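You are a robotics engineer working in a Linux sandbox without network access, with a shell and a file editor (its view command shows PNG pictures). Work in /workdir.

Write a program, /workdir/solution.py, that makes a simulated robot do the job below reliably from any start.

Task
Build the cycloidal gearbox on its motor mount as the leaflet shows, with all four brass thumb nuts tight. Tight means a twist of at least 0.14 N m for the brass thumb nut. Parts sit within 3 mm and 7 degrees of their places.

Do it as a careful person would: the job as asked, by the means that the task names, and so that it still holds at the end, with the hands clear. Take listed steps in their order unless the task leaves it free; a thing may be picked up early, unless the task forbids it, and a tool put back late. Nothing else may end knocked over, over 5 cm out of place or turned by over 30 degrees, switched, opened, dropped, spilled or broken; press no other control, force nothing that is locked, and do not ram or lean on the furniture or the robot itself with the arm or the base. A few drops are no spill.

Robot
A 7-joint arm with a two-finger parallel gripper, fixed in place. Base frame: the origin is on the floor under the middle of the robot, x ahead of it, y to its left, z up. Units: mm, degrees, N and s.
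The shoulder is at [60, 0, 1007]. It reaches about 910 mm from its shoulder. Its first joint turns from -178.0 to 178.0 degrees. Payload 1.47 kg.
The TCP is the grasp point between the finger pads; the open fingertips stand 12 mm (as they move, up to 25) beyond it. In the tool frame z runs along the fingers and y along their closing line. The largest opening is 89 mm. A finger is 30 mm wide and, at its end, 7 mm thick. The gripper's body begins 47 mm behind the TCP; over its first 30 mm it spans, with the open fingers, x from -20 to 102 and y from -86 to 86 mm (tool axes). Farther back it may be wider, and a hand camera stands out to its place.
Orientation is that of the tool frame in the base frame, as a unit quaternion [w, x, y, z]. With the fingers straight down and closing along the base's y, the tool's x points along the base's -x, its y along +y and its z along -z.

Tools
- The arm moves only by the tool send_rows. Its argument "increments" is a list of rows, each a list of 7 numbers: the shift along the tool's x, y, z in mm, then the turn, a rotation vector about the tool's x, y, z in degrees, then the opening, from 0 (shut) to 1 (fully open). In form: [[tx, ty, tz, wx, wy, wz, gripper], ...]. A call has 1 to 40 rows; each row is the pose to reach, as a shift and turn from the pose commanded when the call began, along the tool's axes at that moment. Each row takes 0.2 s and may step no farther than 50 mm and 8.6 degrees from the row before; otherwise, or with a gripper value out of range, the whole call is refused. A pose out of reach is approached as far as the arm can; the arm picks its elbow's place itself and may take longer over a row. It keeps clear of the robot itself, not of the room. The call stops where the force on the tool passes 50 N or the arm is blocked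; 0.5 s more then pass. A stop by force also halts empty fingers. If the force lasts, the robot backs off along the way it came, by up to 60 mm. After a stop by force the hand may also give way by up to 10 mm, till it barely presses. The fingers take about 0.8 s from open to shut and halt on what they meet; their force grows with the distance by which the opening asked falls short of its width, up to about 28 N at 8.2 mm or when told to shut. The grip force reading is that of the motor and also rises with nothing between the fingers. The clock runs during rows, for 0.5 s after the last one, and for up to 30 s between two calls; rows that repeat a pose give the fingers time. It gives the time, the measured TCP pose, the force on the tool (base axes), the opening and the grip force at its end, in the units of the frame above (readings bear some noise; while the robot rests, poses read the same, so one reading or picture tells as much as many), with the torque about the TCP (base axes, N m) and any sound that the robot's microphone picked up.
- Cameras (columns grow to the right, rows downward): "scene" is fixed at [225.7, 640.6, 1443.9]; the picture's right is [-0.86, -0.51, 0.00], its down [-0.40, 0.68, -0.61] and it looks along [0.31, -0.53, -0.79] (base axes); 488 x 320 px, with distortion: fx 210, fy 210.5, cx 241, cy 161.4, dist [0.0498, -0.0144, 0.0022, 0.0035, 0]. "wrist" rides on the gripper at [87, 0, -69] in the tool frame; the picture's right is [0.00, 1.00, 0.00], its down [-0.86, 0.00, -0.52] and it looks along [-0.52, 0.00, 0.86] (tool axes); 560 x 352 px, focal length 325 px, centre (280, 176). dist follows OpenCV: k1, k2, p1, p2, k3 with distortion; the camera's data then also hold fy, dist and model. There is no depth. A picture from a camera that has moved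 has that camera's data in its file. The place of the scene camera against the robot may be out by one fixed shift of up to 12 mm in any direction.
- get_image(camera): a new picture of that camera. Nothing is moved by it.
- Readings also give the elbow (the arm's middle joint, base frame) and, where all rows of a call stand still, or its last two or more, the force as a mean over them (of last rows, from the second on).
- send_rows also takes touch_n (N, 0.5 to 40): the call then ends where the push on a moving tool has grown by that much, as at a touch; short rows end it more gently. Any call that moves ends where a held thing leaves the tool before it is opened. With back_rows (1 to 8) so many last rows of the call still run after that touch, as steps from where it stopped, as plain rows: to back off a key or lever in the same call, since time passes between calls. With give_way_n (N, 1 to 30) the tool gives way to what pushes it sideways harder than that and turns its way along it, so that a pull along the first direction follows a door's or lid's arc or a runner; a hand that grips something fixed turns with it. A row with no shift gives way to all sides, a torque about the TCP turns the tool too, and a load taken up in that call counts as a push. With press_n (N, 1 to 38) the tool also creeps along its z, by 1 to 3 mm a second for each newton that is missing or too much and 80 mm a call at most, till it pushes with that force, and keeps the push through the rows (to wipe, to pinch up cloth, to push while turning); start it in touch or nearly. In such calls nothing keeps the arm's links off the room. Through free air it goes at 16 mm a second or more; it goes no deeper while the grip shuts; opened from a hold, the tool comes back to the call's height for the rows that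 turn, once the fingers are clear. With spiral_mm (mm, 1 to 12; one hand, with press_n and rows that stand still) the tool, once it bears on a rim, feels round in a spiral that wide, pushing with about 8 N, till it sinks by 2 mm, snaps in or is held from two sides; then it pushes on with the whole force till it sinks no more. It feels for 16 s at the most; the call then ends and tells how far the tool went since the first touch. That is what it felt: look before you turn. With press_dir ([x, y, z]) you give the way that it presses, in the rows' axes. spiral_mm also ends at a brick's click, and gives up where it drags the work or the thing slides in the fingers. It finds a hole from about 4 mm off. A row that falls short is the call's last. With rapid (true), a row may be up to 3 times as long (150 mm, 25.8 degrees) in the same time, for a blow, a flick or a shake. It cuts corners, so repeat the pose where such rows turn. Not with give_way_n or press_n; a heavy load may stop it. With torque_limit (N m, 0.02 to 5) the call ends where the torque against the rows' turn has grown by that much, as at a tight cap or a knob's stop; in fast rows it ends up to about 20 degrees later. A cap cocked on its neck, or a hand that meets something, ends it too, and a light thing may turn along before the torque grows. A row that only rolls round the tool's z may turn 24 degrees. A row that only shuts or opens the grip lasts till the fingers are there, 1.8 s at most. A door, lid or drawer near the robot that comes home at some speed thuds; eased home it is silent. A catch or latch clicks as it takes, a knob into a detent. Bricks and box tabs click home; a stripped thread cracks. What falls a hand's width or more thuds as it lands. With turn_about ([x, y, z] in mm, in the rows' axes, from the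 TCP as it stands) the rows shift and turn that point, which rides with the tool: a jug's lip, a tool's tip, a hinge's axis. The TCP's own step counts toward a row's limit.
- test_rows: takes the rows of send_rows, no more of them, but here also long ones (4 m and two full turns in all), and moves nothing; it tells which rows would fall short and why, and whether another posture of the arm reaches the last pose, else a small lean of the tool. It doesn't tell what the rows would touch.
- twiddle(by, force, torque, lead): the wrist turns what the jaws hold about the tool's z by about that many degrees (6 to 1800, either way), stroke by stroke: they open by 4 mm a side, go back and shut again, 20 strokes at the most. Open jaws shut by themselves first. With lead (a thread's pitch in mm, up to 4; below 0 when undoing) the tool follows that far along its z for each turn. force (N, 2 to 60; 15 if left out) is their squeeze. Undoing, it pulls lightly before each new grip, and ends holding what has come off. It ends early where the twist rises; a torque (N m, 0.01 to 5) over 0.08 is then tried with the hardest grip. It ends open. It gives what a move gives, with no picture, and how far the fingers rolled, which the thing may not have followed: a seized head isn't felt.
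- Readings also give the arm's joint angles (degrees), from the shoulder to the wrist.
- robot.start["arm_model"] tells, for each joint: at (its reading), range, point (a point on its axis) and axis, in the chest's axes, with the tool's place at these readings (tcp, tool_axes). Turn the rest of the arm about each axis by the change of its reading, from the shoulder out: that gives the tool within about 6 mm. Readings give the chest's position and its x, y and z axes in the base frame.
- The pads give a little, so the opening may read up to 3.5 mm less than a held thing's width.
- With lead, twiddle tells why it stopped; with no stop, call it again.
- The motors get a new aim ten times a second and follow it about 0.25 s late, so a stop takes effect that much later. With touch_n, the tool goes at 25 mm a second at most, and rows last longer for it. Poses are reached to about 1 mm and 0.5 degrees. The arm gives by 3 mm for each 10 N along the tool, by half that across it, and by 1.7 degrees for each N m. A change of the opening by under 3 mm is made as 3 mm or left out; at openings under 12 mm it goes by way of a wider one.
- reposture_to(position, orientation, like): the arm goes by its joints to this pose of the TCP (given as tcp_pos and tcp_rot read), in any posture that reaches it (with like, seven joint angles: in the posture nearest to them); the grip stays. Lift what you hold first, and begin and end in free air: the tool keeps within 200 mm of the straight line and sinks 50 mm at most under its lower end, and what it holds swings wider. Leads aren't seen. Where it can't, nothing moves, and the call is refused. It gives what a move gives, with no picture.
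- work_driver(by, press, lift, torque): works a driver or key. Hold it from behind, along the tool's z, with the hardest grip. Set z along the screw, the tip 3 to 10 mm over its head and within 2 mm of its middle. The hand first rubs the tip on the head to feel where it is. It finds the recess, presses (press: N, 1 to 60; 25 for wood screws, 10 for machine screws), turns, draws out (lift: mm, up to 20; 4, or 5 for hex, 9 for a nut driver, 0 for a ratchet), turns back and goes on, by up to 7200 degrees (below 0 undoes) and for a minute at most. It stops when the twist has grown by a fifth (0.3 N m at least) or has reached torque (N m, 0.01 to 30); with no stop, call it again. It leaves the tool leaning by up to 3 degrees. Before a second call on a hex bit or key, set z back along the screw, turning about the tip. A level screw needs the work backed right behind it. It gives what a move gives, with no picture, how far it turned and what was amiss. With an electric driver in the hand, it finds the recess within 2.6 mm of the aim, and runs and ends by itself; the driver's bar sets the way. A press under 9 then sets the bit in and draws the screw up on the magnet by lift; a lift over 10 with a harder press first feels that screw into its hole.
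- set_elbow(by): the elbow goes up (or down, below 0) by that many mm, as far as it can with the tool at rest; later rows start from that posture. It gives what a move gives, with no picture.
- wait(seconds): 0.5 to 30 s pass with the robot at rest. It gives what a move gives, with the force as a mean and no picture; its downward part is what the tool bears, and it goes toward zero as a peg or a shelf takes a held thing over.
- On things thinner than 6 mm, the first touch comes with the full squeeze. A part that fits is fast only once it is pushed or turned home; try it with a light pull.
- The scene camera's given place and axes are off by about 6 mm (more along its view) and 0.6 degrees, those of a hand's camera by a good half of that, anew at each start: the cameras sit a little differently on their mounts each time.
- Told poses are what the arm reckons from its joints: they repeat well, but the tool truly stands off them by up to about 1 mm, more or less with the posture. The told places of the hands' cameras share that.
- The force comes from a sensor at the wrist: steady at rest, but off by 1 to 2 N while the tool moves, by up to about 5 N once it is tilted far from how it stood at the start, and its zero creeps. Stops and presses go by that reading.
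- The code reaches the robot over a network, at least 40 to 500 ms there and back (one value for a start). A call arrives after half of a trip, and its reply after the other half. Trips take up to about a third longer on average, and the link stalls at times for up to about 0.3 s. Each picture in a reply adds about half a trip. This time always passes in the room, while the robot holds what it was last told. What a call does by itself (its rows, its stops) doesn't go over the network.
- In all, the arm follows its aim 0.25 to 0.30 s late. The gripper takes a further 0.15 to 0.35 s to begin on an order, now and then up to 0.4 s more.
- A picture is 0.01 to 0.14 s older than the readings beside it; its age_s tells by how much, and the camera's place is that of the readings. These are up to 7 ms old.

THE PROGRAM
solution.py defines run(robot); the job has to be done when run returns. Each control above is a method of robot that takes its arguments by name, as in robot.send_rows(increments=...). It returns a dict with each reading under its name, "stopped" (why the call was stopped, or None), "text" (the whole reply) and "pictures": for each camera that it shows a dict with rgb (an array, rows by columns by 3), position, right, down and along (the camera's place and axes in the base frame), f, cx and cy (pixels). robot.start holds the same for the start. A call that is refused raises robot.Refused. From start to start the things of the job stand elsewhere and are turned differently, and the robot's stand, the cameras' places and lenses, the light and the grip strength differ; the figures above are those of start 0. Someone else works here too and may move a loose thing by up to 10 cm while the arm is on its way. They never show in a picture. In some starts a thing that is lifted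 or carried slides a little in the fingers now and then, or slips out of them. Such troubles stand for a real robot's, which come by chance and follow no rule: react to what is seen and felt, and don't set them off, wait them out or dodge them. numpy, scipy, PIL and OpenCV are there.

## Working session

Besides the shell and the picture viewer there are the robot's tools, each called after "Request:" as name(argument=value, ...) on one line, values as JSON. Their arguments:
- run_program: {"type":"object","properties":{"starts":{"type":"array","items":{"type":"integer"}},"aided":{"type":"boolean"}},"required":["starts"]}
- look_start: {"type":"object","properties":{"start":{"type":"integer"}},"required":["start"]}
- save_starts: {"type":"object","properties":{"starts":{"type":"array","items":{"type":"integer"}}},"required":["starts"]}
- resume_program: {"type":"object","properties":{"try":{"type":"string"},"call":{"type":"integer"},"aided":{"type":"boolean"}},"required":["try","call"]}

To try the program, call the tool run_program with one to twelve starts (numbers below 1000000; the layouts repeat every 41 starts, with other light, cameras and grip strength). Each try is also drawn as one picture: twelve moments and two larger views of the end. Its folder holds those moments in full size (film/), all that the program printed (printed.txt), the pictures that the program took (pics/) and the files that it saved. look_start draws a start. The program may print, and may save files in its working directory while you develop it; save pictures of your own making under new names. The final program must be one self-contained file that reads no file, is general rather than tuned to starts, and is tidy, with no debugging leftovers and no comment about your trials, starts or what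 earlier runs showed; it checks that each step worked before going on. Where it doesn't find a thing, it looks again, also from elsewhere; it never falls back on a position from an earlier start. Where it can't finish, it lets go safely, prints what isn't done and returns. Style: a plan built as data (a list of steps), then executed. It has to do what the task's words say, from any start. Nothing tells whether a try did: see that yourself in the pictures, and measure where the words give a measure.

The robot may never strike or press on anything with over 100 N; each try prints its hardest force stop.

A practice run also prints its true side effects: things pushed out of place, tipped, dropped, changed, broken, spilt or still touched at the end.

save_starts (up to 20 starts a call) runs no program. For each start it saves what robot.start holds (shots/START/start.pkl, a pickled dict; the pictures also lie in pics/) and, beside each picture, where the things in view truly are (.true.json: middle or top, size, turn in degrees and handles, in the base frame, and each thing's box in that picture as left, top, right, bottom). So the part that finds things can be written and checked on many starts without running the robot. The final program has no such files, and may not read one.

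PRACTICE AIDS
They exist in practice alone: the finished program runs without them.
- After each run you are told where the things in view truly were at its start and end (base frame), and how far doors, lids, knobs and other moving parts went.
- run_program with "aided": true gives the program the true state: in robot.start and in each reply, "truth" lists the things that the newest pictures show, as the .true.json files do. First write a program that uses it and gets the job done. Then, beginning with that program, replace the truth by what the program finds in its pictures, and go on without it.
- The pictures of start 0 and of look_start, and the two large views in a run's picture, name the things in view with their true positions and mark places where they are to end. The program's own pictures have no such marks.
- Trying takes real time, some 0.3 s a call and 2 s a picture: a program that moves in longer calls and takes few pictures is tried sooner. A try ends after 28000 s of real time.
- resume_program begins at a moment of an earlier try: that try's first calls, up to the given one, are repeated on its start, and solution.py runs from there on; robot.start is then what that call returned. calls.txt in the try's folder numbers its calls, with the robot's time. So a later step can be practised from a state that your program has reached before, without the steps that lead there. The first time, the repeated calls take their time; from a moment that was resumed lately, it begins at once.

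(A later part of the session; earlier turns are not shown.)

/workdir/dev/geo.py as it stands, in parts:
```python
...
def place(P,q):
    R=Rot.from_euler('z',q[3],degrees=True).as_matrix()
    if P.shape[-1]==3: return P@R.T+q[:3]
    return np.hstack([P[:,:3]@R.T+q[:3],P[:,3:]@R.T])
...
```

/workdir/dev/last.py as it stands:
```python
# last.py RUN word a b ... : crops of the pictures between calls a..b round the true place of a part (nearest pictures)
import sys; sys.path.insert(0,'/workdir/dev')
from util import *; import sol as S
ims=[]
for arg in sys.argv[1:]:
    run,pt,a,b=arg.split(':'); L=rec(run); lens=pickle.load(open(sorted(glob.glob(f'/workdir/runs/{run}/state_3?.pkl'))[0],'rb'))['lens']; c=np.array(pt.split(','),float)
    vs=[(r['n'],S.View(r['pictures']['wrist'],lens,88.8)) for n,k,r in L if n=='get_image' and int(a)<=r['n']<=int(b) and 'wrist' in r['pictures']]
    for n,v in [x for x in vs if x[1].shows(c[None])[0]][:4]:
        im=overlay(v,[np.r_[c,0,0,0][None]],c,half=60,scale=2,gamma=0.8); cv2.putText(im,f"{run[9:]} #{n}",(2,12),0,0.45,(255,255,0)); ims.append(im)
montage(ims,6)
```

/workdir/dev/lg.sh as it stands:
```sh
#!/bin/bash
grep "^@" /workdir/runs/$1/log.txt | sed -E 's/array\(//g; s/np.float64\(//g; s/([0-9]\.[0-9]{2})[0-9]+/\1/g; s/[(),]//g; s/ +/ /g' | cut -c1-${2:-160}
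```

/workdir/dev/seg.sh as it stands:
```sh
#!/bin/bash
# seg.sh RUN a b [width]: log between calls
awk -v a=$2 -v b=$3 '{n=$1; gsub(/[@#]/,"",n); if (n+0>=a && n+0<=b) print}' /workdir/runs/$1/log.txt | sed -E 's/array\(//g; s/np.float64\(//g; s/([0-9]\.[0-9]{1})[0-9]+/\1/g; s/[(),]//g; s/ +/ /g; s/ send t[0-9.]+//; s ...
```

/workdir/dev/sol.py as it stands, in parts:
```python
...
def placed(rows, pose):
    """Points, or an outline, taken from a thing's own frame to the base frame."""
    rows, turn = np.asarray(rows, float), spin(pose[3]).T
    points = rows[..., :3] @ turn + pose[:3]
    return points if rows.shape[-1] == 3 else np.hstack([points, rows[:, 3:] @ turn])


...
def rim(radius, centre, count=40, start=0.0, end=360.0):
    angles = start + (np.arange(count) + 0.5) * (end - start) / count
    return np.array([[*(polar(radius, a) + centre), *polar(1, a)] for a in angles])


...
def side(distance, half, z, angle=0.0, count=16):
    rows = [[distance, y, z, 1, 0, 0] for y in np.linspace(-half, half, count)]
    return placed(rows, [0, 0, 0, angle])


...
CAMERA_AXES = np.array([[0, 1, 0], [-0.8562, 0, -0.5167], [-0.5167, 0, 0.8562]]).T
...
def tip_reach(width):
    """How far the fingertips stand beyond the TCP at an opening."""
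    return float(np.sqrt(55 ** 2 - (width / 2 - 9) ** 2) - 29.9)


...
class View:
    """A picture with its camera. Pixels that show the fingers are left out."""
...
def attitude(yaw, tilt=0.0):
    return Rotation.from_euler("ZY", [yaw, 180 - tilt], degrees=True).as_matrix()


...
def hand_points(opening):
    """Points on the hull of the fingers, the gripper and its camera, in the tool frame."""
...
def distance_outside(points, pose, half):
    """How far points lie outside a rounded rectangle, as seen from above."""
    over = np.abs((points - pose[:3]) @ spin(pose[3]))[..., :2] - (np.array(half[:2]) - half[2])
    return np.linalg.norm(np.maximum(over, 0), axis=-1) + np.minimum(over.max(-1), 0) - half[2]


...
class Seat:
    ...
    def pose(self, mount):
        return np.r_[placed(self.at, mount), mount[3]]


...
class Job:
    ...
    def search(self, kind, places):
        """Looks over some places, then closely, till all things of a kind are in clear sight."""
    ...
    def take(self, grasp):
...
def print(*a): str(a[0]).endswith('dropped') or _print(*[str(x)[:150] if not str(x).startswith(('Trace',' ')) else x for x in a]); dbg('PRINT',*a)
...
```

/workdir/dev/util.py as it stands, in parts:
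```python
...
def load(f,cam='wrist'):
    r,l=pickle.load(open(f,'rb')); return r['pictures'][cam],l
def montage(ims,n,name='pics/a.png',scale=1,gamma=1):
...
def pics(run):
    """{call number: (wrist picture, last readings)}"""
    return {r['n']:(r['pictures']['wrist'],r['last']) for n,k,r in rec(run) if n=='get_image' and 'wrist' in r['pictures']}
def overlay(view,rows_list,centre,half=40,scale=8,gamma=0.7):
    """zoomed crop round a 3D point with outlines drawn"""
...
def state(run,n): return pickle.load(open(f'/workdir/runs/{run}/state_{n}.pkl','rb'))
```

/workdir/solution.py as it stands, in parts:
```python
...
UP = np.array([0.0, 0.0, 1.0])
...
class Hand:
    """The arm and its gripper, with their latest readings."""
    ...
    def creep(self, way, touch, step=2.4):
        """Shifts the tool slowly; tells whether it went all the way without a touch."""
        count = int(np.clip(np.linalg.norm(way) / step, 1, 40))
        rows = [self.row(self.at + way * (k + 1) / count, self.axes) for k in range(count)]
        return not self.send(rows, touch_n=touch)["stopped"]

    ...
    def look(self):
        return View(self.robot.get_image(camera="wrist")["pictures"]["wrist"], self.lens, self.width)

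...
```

```bash
cd /workdir && dev/lg.sh 029_start12 130 | awk '/step 16/,/step 17/' | head -24; echo; dev/lg.sh 029_start9 150 | awk '/step 8/,/step 16/' | grep -v "offer\|felt"
```

```text
@220 --- step 16 fit output flange
@220 search ['output' 0.0 321 -189 766 0.79]
@223 look 0.73
@223 A Up [ 321.7 -189.99 740.78 0.03]
@226 take [ 321.7 -189.99 740.78 27. ] roll -7.02 tilt 0 0.0 True room 45.16 38 [ 0. 0. 63.02]
@235 DROP output flange 0.0 [ 363.5 -181. 862. ] -> [323 -187 766]t0
@235 PRINT fit output flange: dropped
@239 search ['output' 0.0 324 -189 766 0.78]
@256 standing 0.61 [ 323.95 -188.13 739.58 9.61] -1.2
@256 take [ 323.95 -188.13 739.58 9.61] roll 0.09 tilt 0 0.0 False room 29.22 38 [ 0. 0. 63.02]
@266 set down [ 400.68 -299. 739.88 3.3 ] [ 0.4 -0.57 -0.12] roll 0.0 0.0 [-33.6 12.7 -7.6 131.4 2.7 36.4 -1.7]
@269 search ['output' 0 400 -298 766 1.0]
@285 standing 0.62 [ 400.69 -299.13 739.59 9.59] -1.19
@285 take [ 400.69 -299.13 739.59 9.59] roll 5.87 tilt 0 0.0 False room 43.88 38 [ 0. 0. 63.02]
@295 set down [ 400.73 -299.46 739.79 3.9 ] [-0.08 -0.29 -0.21] roll 0.0 0.0 [-19.1 13.1 -21.8 132.3 7.9 35.2 -6.0]
@298 search ['output' 0 400 -298 766 1.0]
@316 standing 0.61 [ 400.34 -299.13 739.79 9.57] -0.99
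@316 take [ 400.34 -299.13 739.79 9.57] roll 5.88 tilt 0 0.0 False room 44.05 38 [ 0. 0. 63.02]
@326 set down [ 400.26 -298.67 739.79 4.35] [-0.33 0.02 -0.21] roll 0.0 0.0 [-31.1 12.3 -10.1 132.1 3.6 35.8 -2.8]
@329 search ['output' 0 400 -298 766 1.0]
@345 standing 0.61 [ 400.36 -298.52 739.35 2.4 ] -1.43
@345 take [ 400.36 -298.52 739.35 2.4 ] roll -1.35 tilt 0 0.0 False room 42.79 38 [ 0. -0. 63.02]
@355 set down [ 400.51 -297.91 739.35 3.13] [-0.5 0.39 -0.65] roll 0.0 0.0 [-19.3 13.3 -22.0 131.8 9.1 36.1 -6.6]
@358 search ['output' 0 400 -298 766 1.0]

@37 --- step 8 fit ring pin 1
@37 search ['pin ra' 0.0 365 501 750 0.9]
@39 look 0.86
@39 A Up [364.63 500.98 740.48 158.99]
@39 take [412.38 499.79 745.48 158.99] roll -65.82 tilt 0 0.0 True room 8.66 22 [ 0. 0. 57.87]
@50 DROP ring pin 0.0 [492.6 353.8 921. ] -> [459 409 749]t90
@50 PRINT fit ring pin 1: dropped
@56 search ['pin ra' 0.0 364 500 750 1.0]
@59 look 0.88
@59 A Up [364.83 500.91 740.48 159.16]
@78 search ['ring p' 90 459 410 749 0.83]
@78 search ['ring p' 90 459 410 749 0.83]
@96 standing 0.0 None 0
@96 lying 0.88 [459.89 409.55 748.97] 132.0 90
@96 take [475.28 392.46 748.97 132. ] roll 83.68 tilt 0 0.0 False room 8.52 22.0 [-49.5 -0. 23.69]
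@101 PRINT fit ring pin 1: the fingers hold nothing
@102 search ['pin ra' 0.0 364 500 750 1.0]
@105 look 0.87
@105 A Up [365. 500.84 740.48 159.02]
@120 search ['ring p' 90 460 408 748 0.85]
@120 search ['ring p' 90 460 408 748 0.85]
@136 standing 0.0 None 0
@136 lying 0.86 [459.67 408.6 749.72] 132.0 90
@136 take [475.06 391.51 749.72 132. ] roll -95.63 tilt -30 0.0 False room 6.74 22.0 [23.69 -0. 44.97]
@144 PRINT fit ring pin 1: the fingers hold nothing
@145 search ['pin ra' 0.0 364 500 750 1.0]
@147 look 0.86
@147 A Up [364.6 501.18 740.48 159.13]
@164 search ['ring p' 90 464 381 750 0.76]
@164 take [356.29 521.48 745.48 159.13] roll -71.27 tilt 0 0.0 True room 8.66 22 [ 0. 0. 57.87]
@183 pressed [ 1.19 0.43 -0.4 ]
@189 --- step 9 fit ring pin 2
@189 search ['pin ra' 0.0 364 501 750 1.0]
@192 look 0.88
@192 A Up [364.53 501.12 740.48 159.12]
@192 search ['ring p' 90 464 381 750 0.76]
@211 standing 0.0 None 0
@211 lying 0.59 [493.3 415.28 763.93] 6.0 0
@211 take [493.3 415.28 740.93 6. ] roll 29.3 tilt 0 0.0 False room 2.05 22 [-9. -0. 59.87]
@217 PRINT fit ring pin 2: the fingers hold nothing
@218 search ['pin ra' 0.0 364 501 750 1.0]
@223 look 0.87
@223 A Up [364.72 501.02 740.48 159.12]
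@258 search ['ring p' 0 461 406 750 0.67]
@258 take [328.37 532.01 745.48 159.12] roll -4.11 tilt 0 0.0 True room 13.73 22 [ 0. -0. 57.87]
@269 DROP ring pin 0.0 [428.1 432.3 919.3] -> [465 379 749]t90
@269 PRINT fit ring pin 2: dropped
@275 search ['pin ra' 0.0 364 501 750 1.0]
@278 look 0.88
@278 A Up [364.5 501.05 740.48 159.08]
@309 search ['ring p' 0 426 432 765 0.96 'ring p' 0 461 406 750 0.67]
@309 take [400.82 470.04 745.48 159.08] roll -64.97 tilt 0 0.0 True room 12.05 22 [ 0. 0. 57.87]
@329 --- step 16 fit output flange
```

```bash
cd /workdir && dev/seg.sh 029_start9 96 102 170 | grep -v "^@"; dev/seg.sh 029_start9 140 145 170| grep -v "^@"; python3 dev/last.py 029_start9:460,409,749:79:96 029_start9:464,381,749:146:164 029_start9:464,381,749:193:211
```

```text
 #97 [403.9 394.1 950.8] F[-0.7 0.8 -0.8] w88.8 j3=3.7 j7=-146.5 
 #98 [442.0 429.3 948.6] F[-0.5 0.5 -0.5] w88.8 j3=-1.6 j7=-84.2 
 #99 [442.4 429.5 832.6] F[-0.4 0.6 -0.6] w22.1 j3=-3.0 j7=-84.5 
 #100 [442.2 429.0 773.2] F[-0.5 0.8 -0.7] w22.1 j3=-2.1 j7=-84.9 {'touch_n': 4} 
 #101 [442.0 430.0 774.6] F[-0.5 1.2 2.2] w0.0 j3=-2.1 j7=-84.9 
 #102 [442.0 429.1 786.6] F[-0.9 1.0 -0.4] w0.0 j3=-2.0 j7=-84.8 {'touch_n': 25} row 1: the held thing left the tool
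 #140 [446.7 423.5 837.7] F[-0.6 0.7 -0.8] w22.1 j3=-15.5 j7=117.5 
 #141 [446.0 423.0 776.5] F[-0.9 0.7 -0.7] w22.1 j3=-15.1 j7=120.5 {'touch_n': 4} 
 #142 [446.1 423.1 776.5] F[-0.8 0.7 -0.6] w7.6 j3=-15.1 j7=120.5 
 #143 [446.4 423.5 797.0] F[-0.3 0.7 -0.8] w7.6 j3=-15.2 j7=119.5 {'touch_n': 15} 
 #144 [446.2 423.6 889.3] F[-0.3 0.7 -0.7] w0.0 j3=-15.4 j7=115.2 row 5: the held thing left the tool
 #145 [446.1 423.7 949.4] F[-1.0 0.5 -0.5] w0.0 j3=-15.4 j7=112.1 {'touch_n': 25} 
```

View /workdir/pics/a.png

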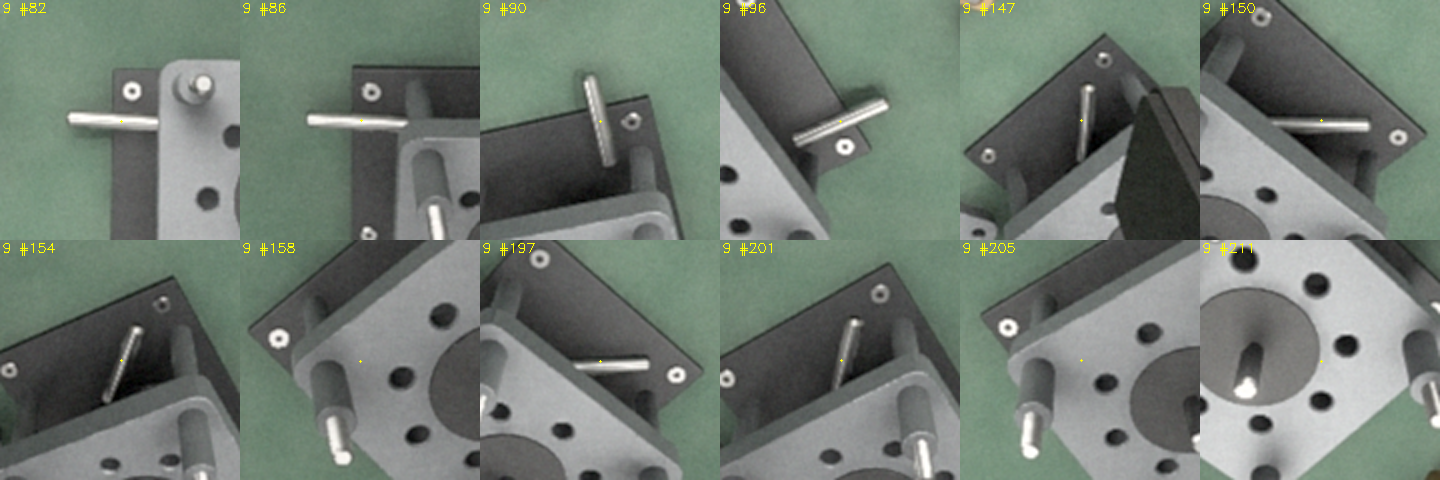

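```bash
cd /workdir && dev/lg.sh 029_start22 150 | awk '/step 8/,/step 9/' | grep -v "offer\|felt\|pin ra\|look\|A Up" | head -30; echo; dev/lg.sh 029_start22 150 | awk '/step 17/,/step 18/' | grep -v "offer\|felt\|pin ra\|look\|A Up" | head -24; echo;  dev/lg.sh 029_start1 150 | awk '/step 19/,0' | grep -v "offer\|felt\|pin ra\|look\|A Up" | head -20
```

```text
@36 --- step 8 fit ring pin 1
@38 take [352.67 -0.32 745.78 3.06] roll 3.12 tilt 0 0.0 True room 9.0 22 [ 0. 0. 57.87]
@46 DROP ring pin 0.0 [352.8 -0. 871.7] -> [318 -23 744]t90
@46 PRINT fit ring pin 1: dropped
@65 search ['ring p' 90 317 -23 744 0.82]
@65 search ['ring p' 90 317 -23 744 0.82]
@83 standing 0.57 [308.04 -7.73 704.72 0. ] -36.06
@83 lying 0.79 [317.69 -22.93 744.11] 124.0 90
@83 take [330.55 -42. 744.11 124. ] roll -49.84 tilt 20 -90.0 False room 4.98 15.0 [24.69 -0. 19.19]
@88 PRINT fit ring pin 1: the hand met something over the ring pin
@92 search ['ring p' 90 317 -22 744 1.0]
@92 search ['ring p' 90 317 -22 744 1.0]
@109 standing 0.0 None 0
@109 lying 0.78 [317.96 -23.32 744.05] 124.0 90
@109 take [330.82 -42.38 744.05 124. ] roll 126.88 tilt 20 -90.0 False room 5.1 15.0 [-24.69 0. 37.22]
@114 PRINT fit ring pin 1: the hand met something over the ring pin
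@118 search ['ring p' 90 317 -23 744 0.88]
@118 take [442.97 4.41 745.78 2.98] roll 2.32 tilt 0 0.0 True room 9.0 22 [ 0. -0. 57.87]
@136 --- step 9 fit ring pin 2

@1065 --- step 17 fit cover
@1065 search ['cover' 0.0 324 -115 752 0.76]
@1068 take [ 322.72 -115.82 740.78 41.09] roll -15.13 tilt 0 0.0 True room 42.56 56 [ 0. 0. 36.27]
@1077 DROP cover 0.0 [598.2 -12.7 906.1] -> [459 -41 754]t173
@1077 PRINT fit cover: dropped
@1101 search []
@1224 search ['cover' 0 463 -41 781 0.62]
@1237 standing 0.62 [458.68 -41.94 757.94 11.92] 17.16
@1237 take [458.68 -41.94 757.94 11.92] roll -49.58 tilt 0 0.0 False room 15.23 56 [ 0. -0. 36.27]
@1242 PRINT fit cover: the fingers hold nothing
@1279 search []
@1397 search []
@1397 PRINT fit cover: no loose cover is found
@1435 search []
@1553 search []
@1553 PRINT fit cover: no loose cover is found
@1591 search []
@1711 search ['cover' 0 463 -41 781 0.58]
@1724 standing 0.61 [458.84 -41.96 758.15 11.9 ] 17.37
@1724 take [458.84 -41.96 758.15 11.9 ] roll 40.41 tilt 0 0.0 False room 11.93 56 [ 0. -0. 36.27]
@1728 PRINT fit cover: the fingers hold nothing
@1729 PRINT FAILED fit cover
@1729 --- step 18 screw on thumb nut 1

@1477 --- step 19 screw on thumb nut 2
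@1477 search ['thumb ' 0.0 398 619 747 0.9 'thumb ' 0.0 222 473 747 0.9 'thumb ' 0.0 362 478 747 0.9]
@1482 take [399.47 618.73 740.18 -0. ] roll 48.75 tilt 0 0.0 True room 14.33 34 [ 0. 0. 28.59]
@1491 DROP thumb nut 0.0 [358.7 417.4 899.6] -> [472 415 845]t0 [378 428 752]t0 [362 477 747]t0 [223 471 747]t0
@1491 PRINT screw on thumb nut 2: dropped
@1533 search ['thumb ' 0.0 363 477 747 0.91 'thumb ' 0.0 222 473 747 0.9 'thumb ' 90 376 431 756 0.78]
@1551 standing 0.0 None 0
@1551 lying 0.69 [375.51 431.22 755.53] 94.0 90
@1551 PRINT screw on thumb nut 2: the hand cannot get at the thumb nut
@1557 search ['thumb ' 0.0 363 477 747 0.91 'thumb ' 0.0 222 473 747 0.9 'thumb ' 90 375 431 755 1.0]
@1573 standing 0.0 None 0
@1573 lying 0.69 [375.31 431.01 755.73] 96.0 90
@1573 PRINT screw on thumb nut 2: the hand cannot get at the thumb nut
@1579 search ['thumb ' 0.0 363 477 747 0.91 'thumb ' 0.0 222 473 747 0.9 'thumb ' 90 375 431 755 1.0]
@1597 standing 0.0 None 0
@1597 lying 0.7 [376.95 432.21 755.69] 276.0 90
@1597 PRINT screw on thumb nut 2: the hand cannot get at the thumb nut
@1603 search ['thumb ' 0.0 363 477 747 0.91 'thumb ' 0.0 222 473 747 0.9 'thumb ' 90 376 432 755 1.0]
@1619 standing 0.0 None 0
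@1619 lying 0.69 [376.95 432.21 755.53] 276.0 90
```

```bash
cd /workdir && for r in 1 3 6 7 12 18 22 9; do echo "== $r: $(dev/lg.sh 029_start$r 200 | grep "DROP\|set down\|--- step" | awk '/--- step/{printf " |"; next} /DROP/{sub(/.*DROP /,""); n=$2; sub(/.*-> /,""); printf " %s%s", substr(n,1,3), substr($0,index($0,"]")-4,9); next} {printf "."}')"; done; cat dev/slips.py | head -30
```

```text
== 1:  | | | pin. | pin | fla 761]t115........................ | 0.0 752]t0............ |. nut 747]t0 [ nut 747]t0 [ | nut 845]t0 [
== 3:  | | | pin | pin | fla 766]t0........................ | 0.0 752]t0 | nut 747]t0 [ nut 747]t180 | nut 747]t0 [ nut 747]t0 [
== 6:  | | | pin 764]t90. | pin | fla 761]t115.................... | 0.0 752]t0 | nut 747]t0. nut 747]t0 [ | nut 747]t0 nut 747]t0 [
== 7:  | | | pin | pin |. fla 766]t0........................ | 0.0 789]t59 |. nut 747]t0 [ nut 767]t180 | nut 767]t180 nut
== 12:  | | | pin | pin 744]t90. | fla 766]t0........................ | 0.0 752]t0 | nut nut 747]t0 [ | nut 845]t0 [ nut 747]t0 [
== 18:  | | | pin | pin 764]t90. | fla 761]t115........................ | 0.0 760]t7. | nut 845]t0 [. nut 747]t0 [ | nut 747]t0 [ nut 845]t0 [
== 22:  | | | pin 744]t90 |. pin |. fla 761]t115........................ | 0.0 754]t173 | nut 747]t0 [. nut 747]t0 [ | nut 750]t90 .. nut 747]t0 [
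== 9:  | | | pin 749]t90 | pin 749]t90 | fla 761]t115.................. | 0.0 752]t0 | nut nut 747]t0 [ | nut 845]t0 [ nut 747]t0 [
import sys,re,glob,numpy as np
for f in sorted(glob.glob(f'/workdir/runs/{sys.argv[1]}*/log.txt')):
    log=open(f).read(); M=np.array(re.search(r'mount \[([^\]]*)\]',log)[1].split(),float); print('==',f.split('/')[3],M.round())
    for m in re.finditer(r'@(\d+) DROP (\w+ \w+) ([\d.]+) \[([^\]]*)\] ->(.*)',log):
        rest=log[m.end():]; e=re.search(r'@(\d+) (DROP|--- step|PRINT Not|PRINT The)',rest); seg=rest[:e.start()]
        A=''.join(x[0] if x!='PRINT' else '!' for x in re.findall(r' (?:A )?(Up|Lying|Skew|PRINT)',seg))[1:]
        if A in('U','U!') and len(sys.argv)<3: print('.',end=''); continue
        print(m[1],m[2][:6],m[5].replace(', ',','),A,'n',int(e[1])-int(m[1]))
    print()
```

```bash
cd /workdir && dev/seg.sh 029_start22 84 88 190 | grep -v "^@"; dev/seg.sh 029_start22 112 114 190 | grep -v "^@"; python3 - <<'EOF'
import re,glob,numpy as np
for f in sorted(glob.glob('/workdir/runs/02[01579]*/log.txt')):
    log=open(f).read(); M=np.array(re.search(r'mount \[([^\]]*)\]',log)[1].split(),float); step=take=None
    for l in log.split('\n'):
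        if '--- step' in l: step=l.split(' ',4)[4]
        m=re.search(r' take \[([^\]]*)\]',l)
        if m: take=np.array(m[1].split(),float)
        if 'left the tool' in l and l.startswith('   #') and 'touch_n\': 25' not in l:
            p=np.array(re.search(r't[\d.]+ \[([^\]]*)\]',l)[1].split(','),float)
            print(f.split('/')[3],step[-12:],'z',int(p[2]-740),'from pick',int(np.hypot(*(p-take[:3])[:2])),'to mount',int(np.hypot(*(p-M[:3])[:2])))
EOF
```

```text
 #84 [293.8 28.9 949.3] F[0.0 -0.2 -0.3] w88.9 j3=-1.3 j7=-106.4 
 #85 [307.6 0.9 949.8] F[0.1 0.0 0.0] w88.9 j3=18.6 j7=-35.0 
 #86 [321.4 -28.3 950.2] F[-0.6 -0.3 -1.0] w88.9 j3=19.7 j7=26.0 
 #87 [320.7 -28.6 830.6] F[-0.6 -0.3 -0.7] w14.8 j3=23.2 j7=23.9 
 #88 [322.1 -28.1 777.5] F[-1.3 -0.5 0.3] w14.8 j3=24.1 j7=23.8 {'touch_n': 4} row 4: TOUCH
 #112 [311.1 -11.7 949.6] F[0.8 -0.7 0.4] w88.9 j3=-12.2 j7=-93.6 
 #113 [310.9 -13.1 831.0] F[0.9 -0.6 0.3] w14.8 j3=-17.2 j7=-83.2 
 #114 [311.2 -12.6 776.6] F[0.3 -0.1 1.9] w14.8 j3=-14.8 j7=-67.5 {'touch_n': 4} row 4: TOUCH
020_start26 nd the parts z 92 from pick 176 to mount 181
020_start7 fit blue cam z 210 from pick 92 to mount 190
021_start17 ronze bush 1 z 210 from pick 126 to mount 58
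021_start3 fit red cam z 210 from pick 0 to mount 153
021_start3  orange disc z 209 from pick 304 to mount 1
021_start3 ronze bush 2 z 210 from pick 7 to mount 284
021_start6 ronze bush 2 z 208 from pick 11 to mount 303
025_start1 fit blue cam z 152 from pick 0 to mount 90
027_start20 utput flange z 187 from pick 0 to mount 118
027_start21 it teal disc z 100 from pick 0 to mount 187
027_start23 it teal disc z 149 from pick 61 to mount 124
027_start23  thumb nut 1 z 160 from pick 180 to mount 80
027_start28 utput flange z 82 from pick 0 to mount 260
027_start29 it teal disc z 94 from pick 87 to mount 123
027_start29 t ring pin 8 z 178 from pick 256 to mount 24
027_start35 t ring pin 3 z 122 from pick 84 to mount 142
029_start6 t ring pin 2 z 82 from pick 162 to mount 249
029_start6 utput flange z 83 from pick 1 to mount 327
029_start9 t ring pin 1 z 149 from pick 43 to mount 88
```

```bash
cd /workdir && python3 - <<'EOF'
import sys; sys.path.insert(0,'dev')
import sol as S, numpy as np
for pose,roll,off,at in(([330.55,-42,744.11,124],-49.84,[24.69,0,19.19],[322.1,-28.1,777.5]),([330.82,-42.38,744.05,124],126.88,[-24.69,0,37.22],[311.2,-12.6,776.6])):
    yaw=124 if roll<0 else 304
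    A=S.attitude(yaw,20); p=np.array(pose[:3])-A@off; print(p, [at+A@[x,0,S.tip_reach(15)] for x in(-15,15)])
    P=S.hand_points(15)@A.T+at; d=np.maximum(S.distance_outside(P,np.array([323,-116,740,-139]),(50,50,6)),P[:,2]-750); print(d.min(), (at+A@[102,0,-47]))
EOF
python3 dev/last.py 029_start22:318,-23,744:66:83
```

```text
[321.2463474  -28.20676779 770.58717873] [array([309.42136464,  -9.30315009, 759.06324193]), array([325.18544799, -32.67436476, 748.80263763])]
10.078949078724804 [ 384.68687953 -120.88886473  786.77949856]
[310.72763948 -12.59185053 770.58088201] [array([323.87863536, -31.39684991, 758.16324193]), array([308.11455201,  -8.02563524, 747.90263763])]
14.650134115380546 [248.61312047  80.18886473 785.87949856]
```

View /workdir/pics/a.png

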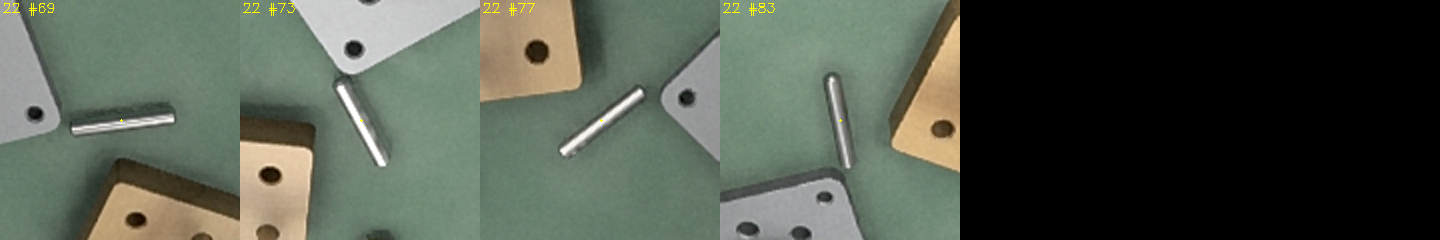

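```bash
cd /workdir && sed -n 88,90p runs/029_start22/calls.txt | cut -c1-120; cat > dev/t_x.py <<'EOF'

def run(robot):
    h=Hand(robot); h.opening=15
    a=h.look().rgb; print(h.at,h.joints)
    for i in range(3):
        print(h.creep(-3*UP,6,step=1),h.at,h.force,h.robot.wait(seconds=0.5)['moment'])
    cv2.imwrite('x.png',np.hstack([a,h.look().rgb])[...,::-1])
EOF
cat src/*.py dev/t_x.py > solution.py; grep -A5 "take.*tilt 20" runs/029_start{1,6}/log.txt | grep "touch_n': 4" | cut -c1-150 | head
```

```text
88 223.5 s send_rows
89 226.9 s send_rows
90 228.8 s send_rows
runs/029_start6/log.txt-   #446 send t962.3 [598.4, 87.9, 784.3] F[-0.6, 0.3, 0.8] Mz0.03 w64.1 j3=10.6 j7=-76.4 {'touch_n': 4} 
```

Request:
resume_program(try="029_start22", call=88)

```text
start 22: the program ran to its end; ended at 233 s after 8 calls; force stops 0; side effects: gb pin block is still touched; picture: runs/030_start22/film.png
truly, at the start (base frame, mm): red cam middle [572.0, 67.0, 744.0], turned -95.0 degrees; bronze bush middle [752.0, 2.0, 744.0], turned -48.0 degrees; orange lobed disc middle [522.0, -202.0, 744.0], turned 2.0 degrees; blue cam middle [486.0, -32.0, 744.0], turned 160.0 degrees; bronze bush middle [689.0, -147.0, 744.0], turned 73.0 degrees; teal lobed disc middle [782.0, -126.0, 744.0], turned 70.0 degrees; steel ring pin middle [353.0, 0.0, 768.0], turned 3.0 degrees; steel ring pin middle [383.0, 1.0, 768.0], turned 3.0 degrees; steel ring pin middle [413.0, 3.0, 768.0], turned 3.0 degrees; steel ring pin middle [443.0, 5.0, 768.0], turned 3.0 degrees; steel ring pin middle [351.0, 32.0, 768.0], turned 3.0 degrees; steel ring pin middle [381.0, 33.0, 768.0], turned 3.0 degrees; steel ring pin middle [411.0, 35.0, 768.0], turned 3.0 degrees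; steel ring pin middle [441.0, 37.0, 768.0], turned 3.0 degrees; dark output flange middle [807.0, 107.0, 766.0], turned 5.0 degrees; square gearbox cover middle [323.0, -116.0, 752.0], turned -139.0 degrees
truly, at the end (base frame, mm): orange lobed disc middle [522.0, -202.0, 744.0], turned 2.0 degrees; bronze bush middle [689.0, -147.0, 744.0], turned 73.0 degrees; teal lobed disc middle [782.0, -126.0, 744.0], turned 70.0 degrees; steel ring pin middle [318.0, -23.0, 744.0], turned 34.0 degrees; steel ring pin middle [383.0, 1.0, 768.0], turned 3.0 degrees; steel ring pin middle [351.0, 32.0, 768.0], turned 3.0 degrees; steel ring pin middle [381.0, 33.0, 768.0], turned 3.0 degrees; dark output flange middle [807.0, 107.0, 766.0], turned 5.0 degrees; square gearbox cover middle [323.0, -116.0, 752.0], turned -139.0 degrees; brass thumb nut middle [299.0, 51.0, 747.0], turned -5.0 degrees; brass thumb nut middle [460.0, -148.0, 747.0], turned 47.0 degrees; wooden pin block middle [397.0, 18.0, 750.0], turned 3.0 degrees; gearbox leaflet middle [612.0, 286.0, 873.0], turned 1.0 degrees
[322.1 -28.5 777.4] [-38.1, -4.7, 24.1, 157.3, 21.9, 44.5, 23.8]
False [322.2 -28.6 777.5] [-1.1 -0.5 -0.3] [0.08, -0.11, -0.01]
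False [322.3 -28.6 777.5] [-0.9 -0.4  0. ] [0.11, -0.11, -0.02]
False [322.4 -28.6 777.5] [-1.2 -0.3 -0.4] [0.1, -0.11, -0.02]
[ WARN:0@75.502] global loadsave.cpp:1063 imwrite_ Unsupported depth image for selected encoder is fallbacked to CV_8U.
```

```bash
cd /workdir && ls runs/030_start22 runs/030_start22/film; python3 -c "
import cv2,numpy as np,glob
a=cv2.imread('runs/030_start22/x.png')[:,560:]; cv2.imwrite('pics/a.png',(255*(cv2.resize(a,None,fx=1.6,fy=1.6)/255.)**0.6).astype('uint8'))"
```

```text
runs/030_start22:
calls.txt
film
film.png
pics
printed.txt
solution.py
x.png

runs/030_start22/film:
00_0s.png
01_13s.png
02_39s.png
03_52s.png
04_78s.png
05_93s.png
06_114s.png
07_133s.png
08_159s.png
09_180s.png
10_218s.png
11_233s.png
```

View /workdir/pics/a.png

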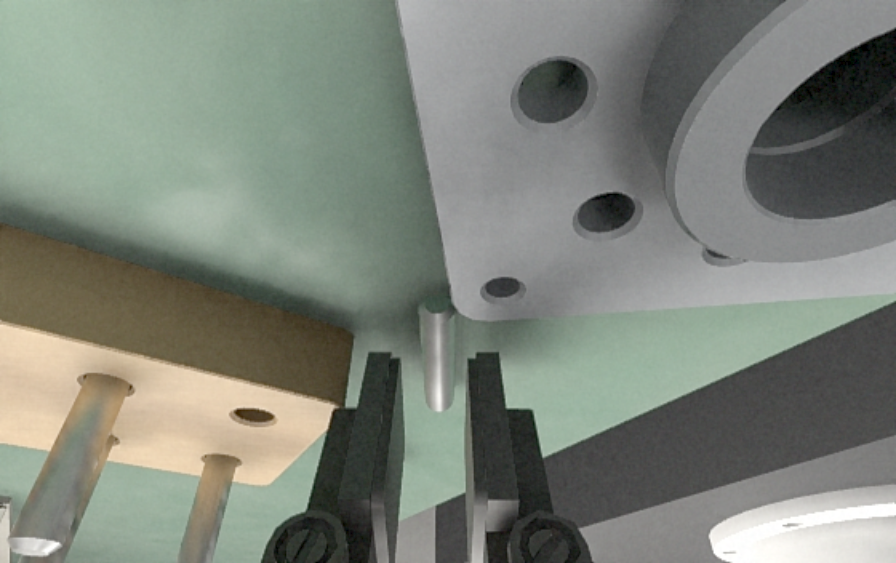

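```bash
cd /workdir && python3 - <<'EOF'
import sys; sys.path.insert(0,'dev')
from util import *; import sol as S
c=S.placed(np.array([-62,-32,20.]),[397,18.5,740.5,3])
for yaw,at in((124,[322.1,-28.1,777.5]),(304,[311.2,-12.6,776.6])): print((c-at)@S.attitude(yaw,20))
lens=state('029_start22',36)['lens']
v=S.View(dict(rgb=np.zeros((352,560,3)),position=S.CAMERA_AT,right=S.CAMERA_AXES[:,0],down=S.CAMERA_AXES[:,1],along=S.CAMERA_AXES[:,2],f=pics('029_start22')[83][0]['f'],cx=280,cy=176),lens)
def ray(u,w): return v.axes@np.r_[(np.array([u,w])/1.6-v.middle)/v.focal,1]
for name,px,xs in(('tip',(368,353),(15,13,11)),('pad',(400,359),(15,13,11)),('step',(333,409),(12,8,6,4)),('joint',(265,545),(18,14,10)),('jointtop',(305,513),(18,14,10))):
    r=ray(*px); print(name,[(v.place+r*(x-v.place[0])/r[0]).round(1) for x in xs])
P=pics('029_start22'); a=P[83][0]['rgb']; b=[p for p,l in pics('027_start24').values() if 30<l['width']<60][0]['rgb']
montage([a[150:],b[150:]],1,scale=1.6,gamma=0.55)
EOF
```

```text
[  4.637 -18.528  16.403]
[-11.119  18.897  21.18 ]
tip [array([ 15. , -14.5,  22.7]), array([ 13. , -15. ,  25.2]), array([ 11. , -15.4,  27.7])]
pad [array([15. , -7.2, 20.7]), array([13. , -7.5, 23.1]), array([11. , -7.7, 25.6])]
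step [array([ 12. , -20. ,   8.4]), array([  8. , -21.2,  12.4]), array([  6. , -21.8,  14.4]), array([  4. , -22.3,  16.5])]
joint [array([ 18. , -23.1, -24.7]), array([ 14. , -24.5, -22.1]), array([ 10. , -25.9, -19.6])]
jointtop [array([ 18. , -18.6, -19.5]), array([ 14. , -19.7, -16.7]), array([ 10. , -20.9, -13.9])]
```

View /workdir/pics/a.png

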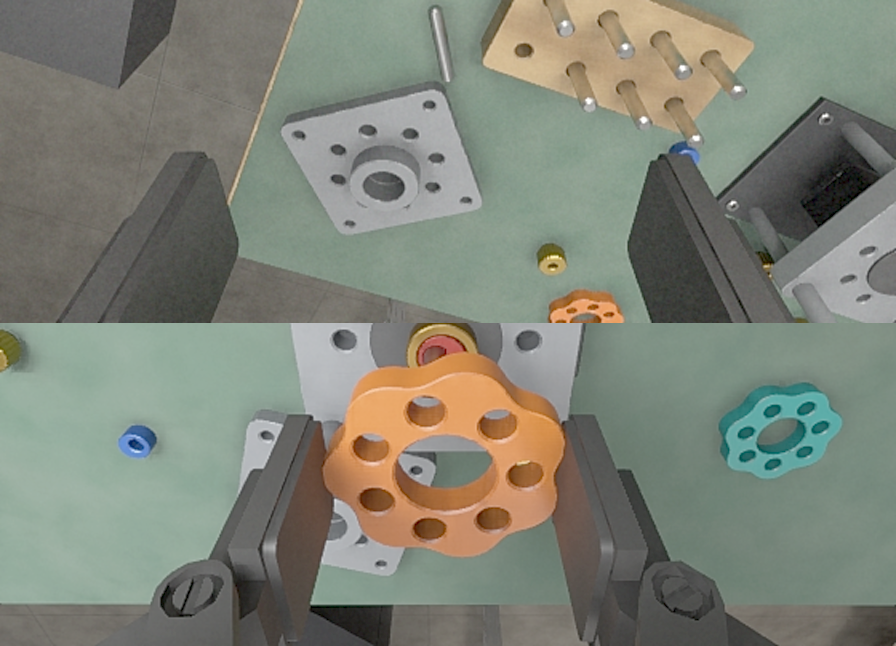

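```bash
cd /workdir && python3 - <<'EOF'
import sys; sys.path.insert(0,'dev')
from util import *; import sol as S
ims=[]
for run,ns in(('029_start9',(147,150,154)),('029_start1',(1540,1545,1551))):
    st=pickle.load(open(sorted(glob.glob(f'runs/{run}/state_3?.pkl'))[0],'rb')); M=st['bench']['mount']; P=pics(run)
    for n in ns:
        v=S.View(P[min(P,key=lambda k:abs(k-n))][0],st['lens'],88.8)
        legs=np.vstack([S.rim(4,[x,y,z],10) for x in(-42,42) for y in(-42,42) for z in(5,)])
        base=np.vstack([S.side(65,50,5,a) for a in(0,180)]+[S.side(50,65,5,a) for a in(90,270)]+[S.side(21,21,10,a) for a in(0,90,180,270)])
        ims.append(overlay(v,[S.placed(legs,M),S.placed(base,M)],M[:3]+[0,0,30],half=100,scale=2,gamma=0.6))
montage(ims,3)
EOF
```

```text
(no output)
```

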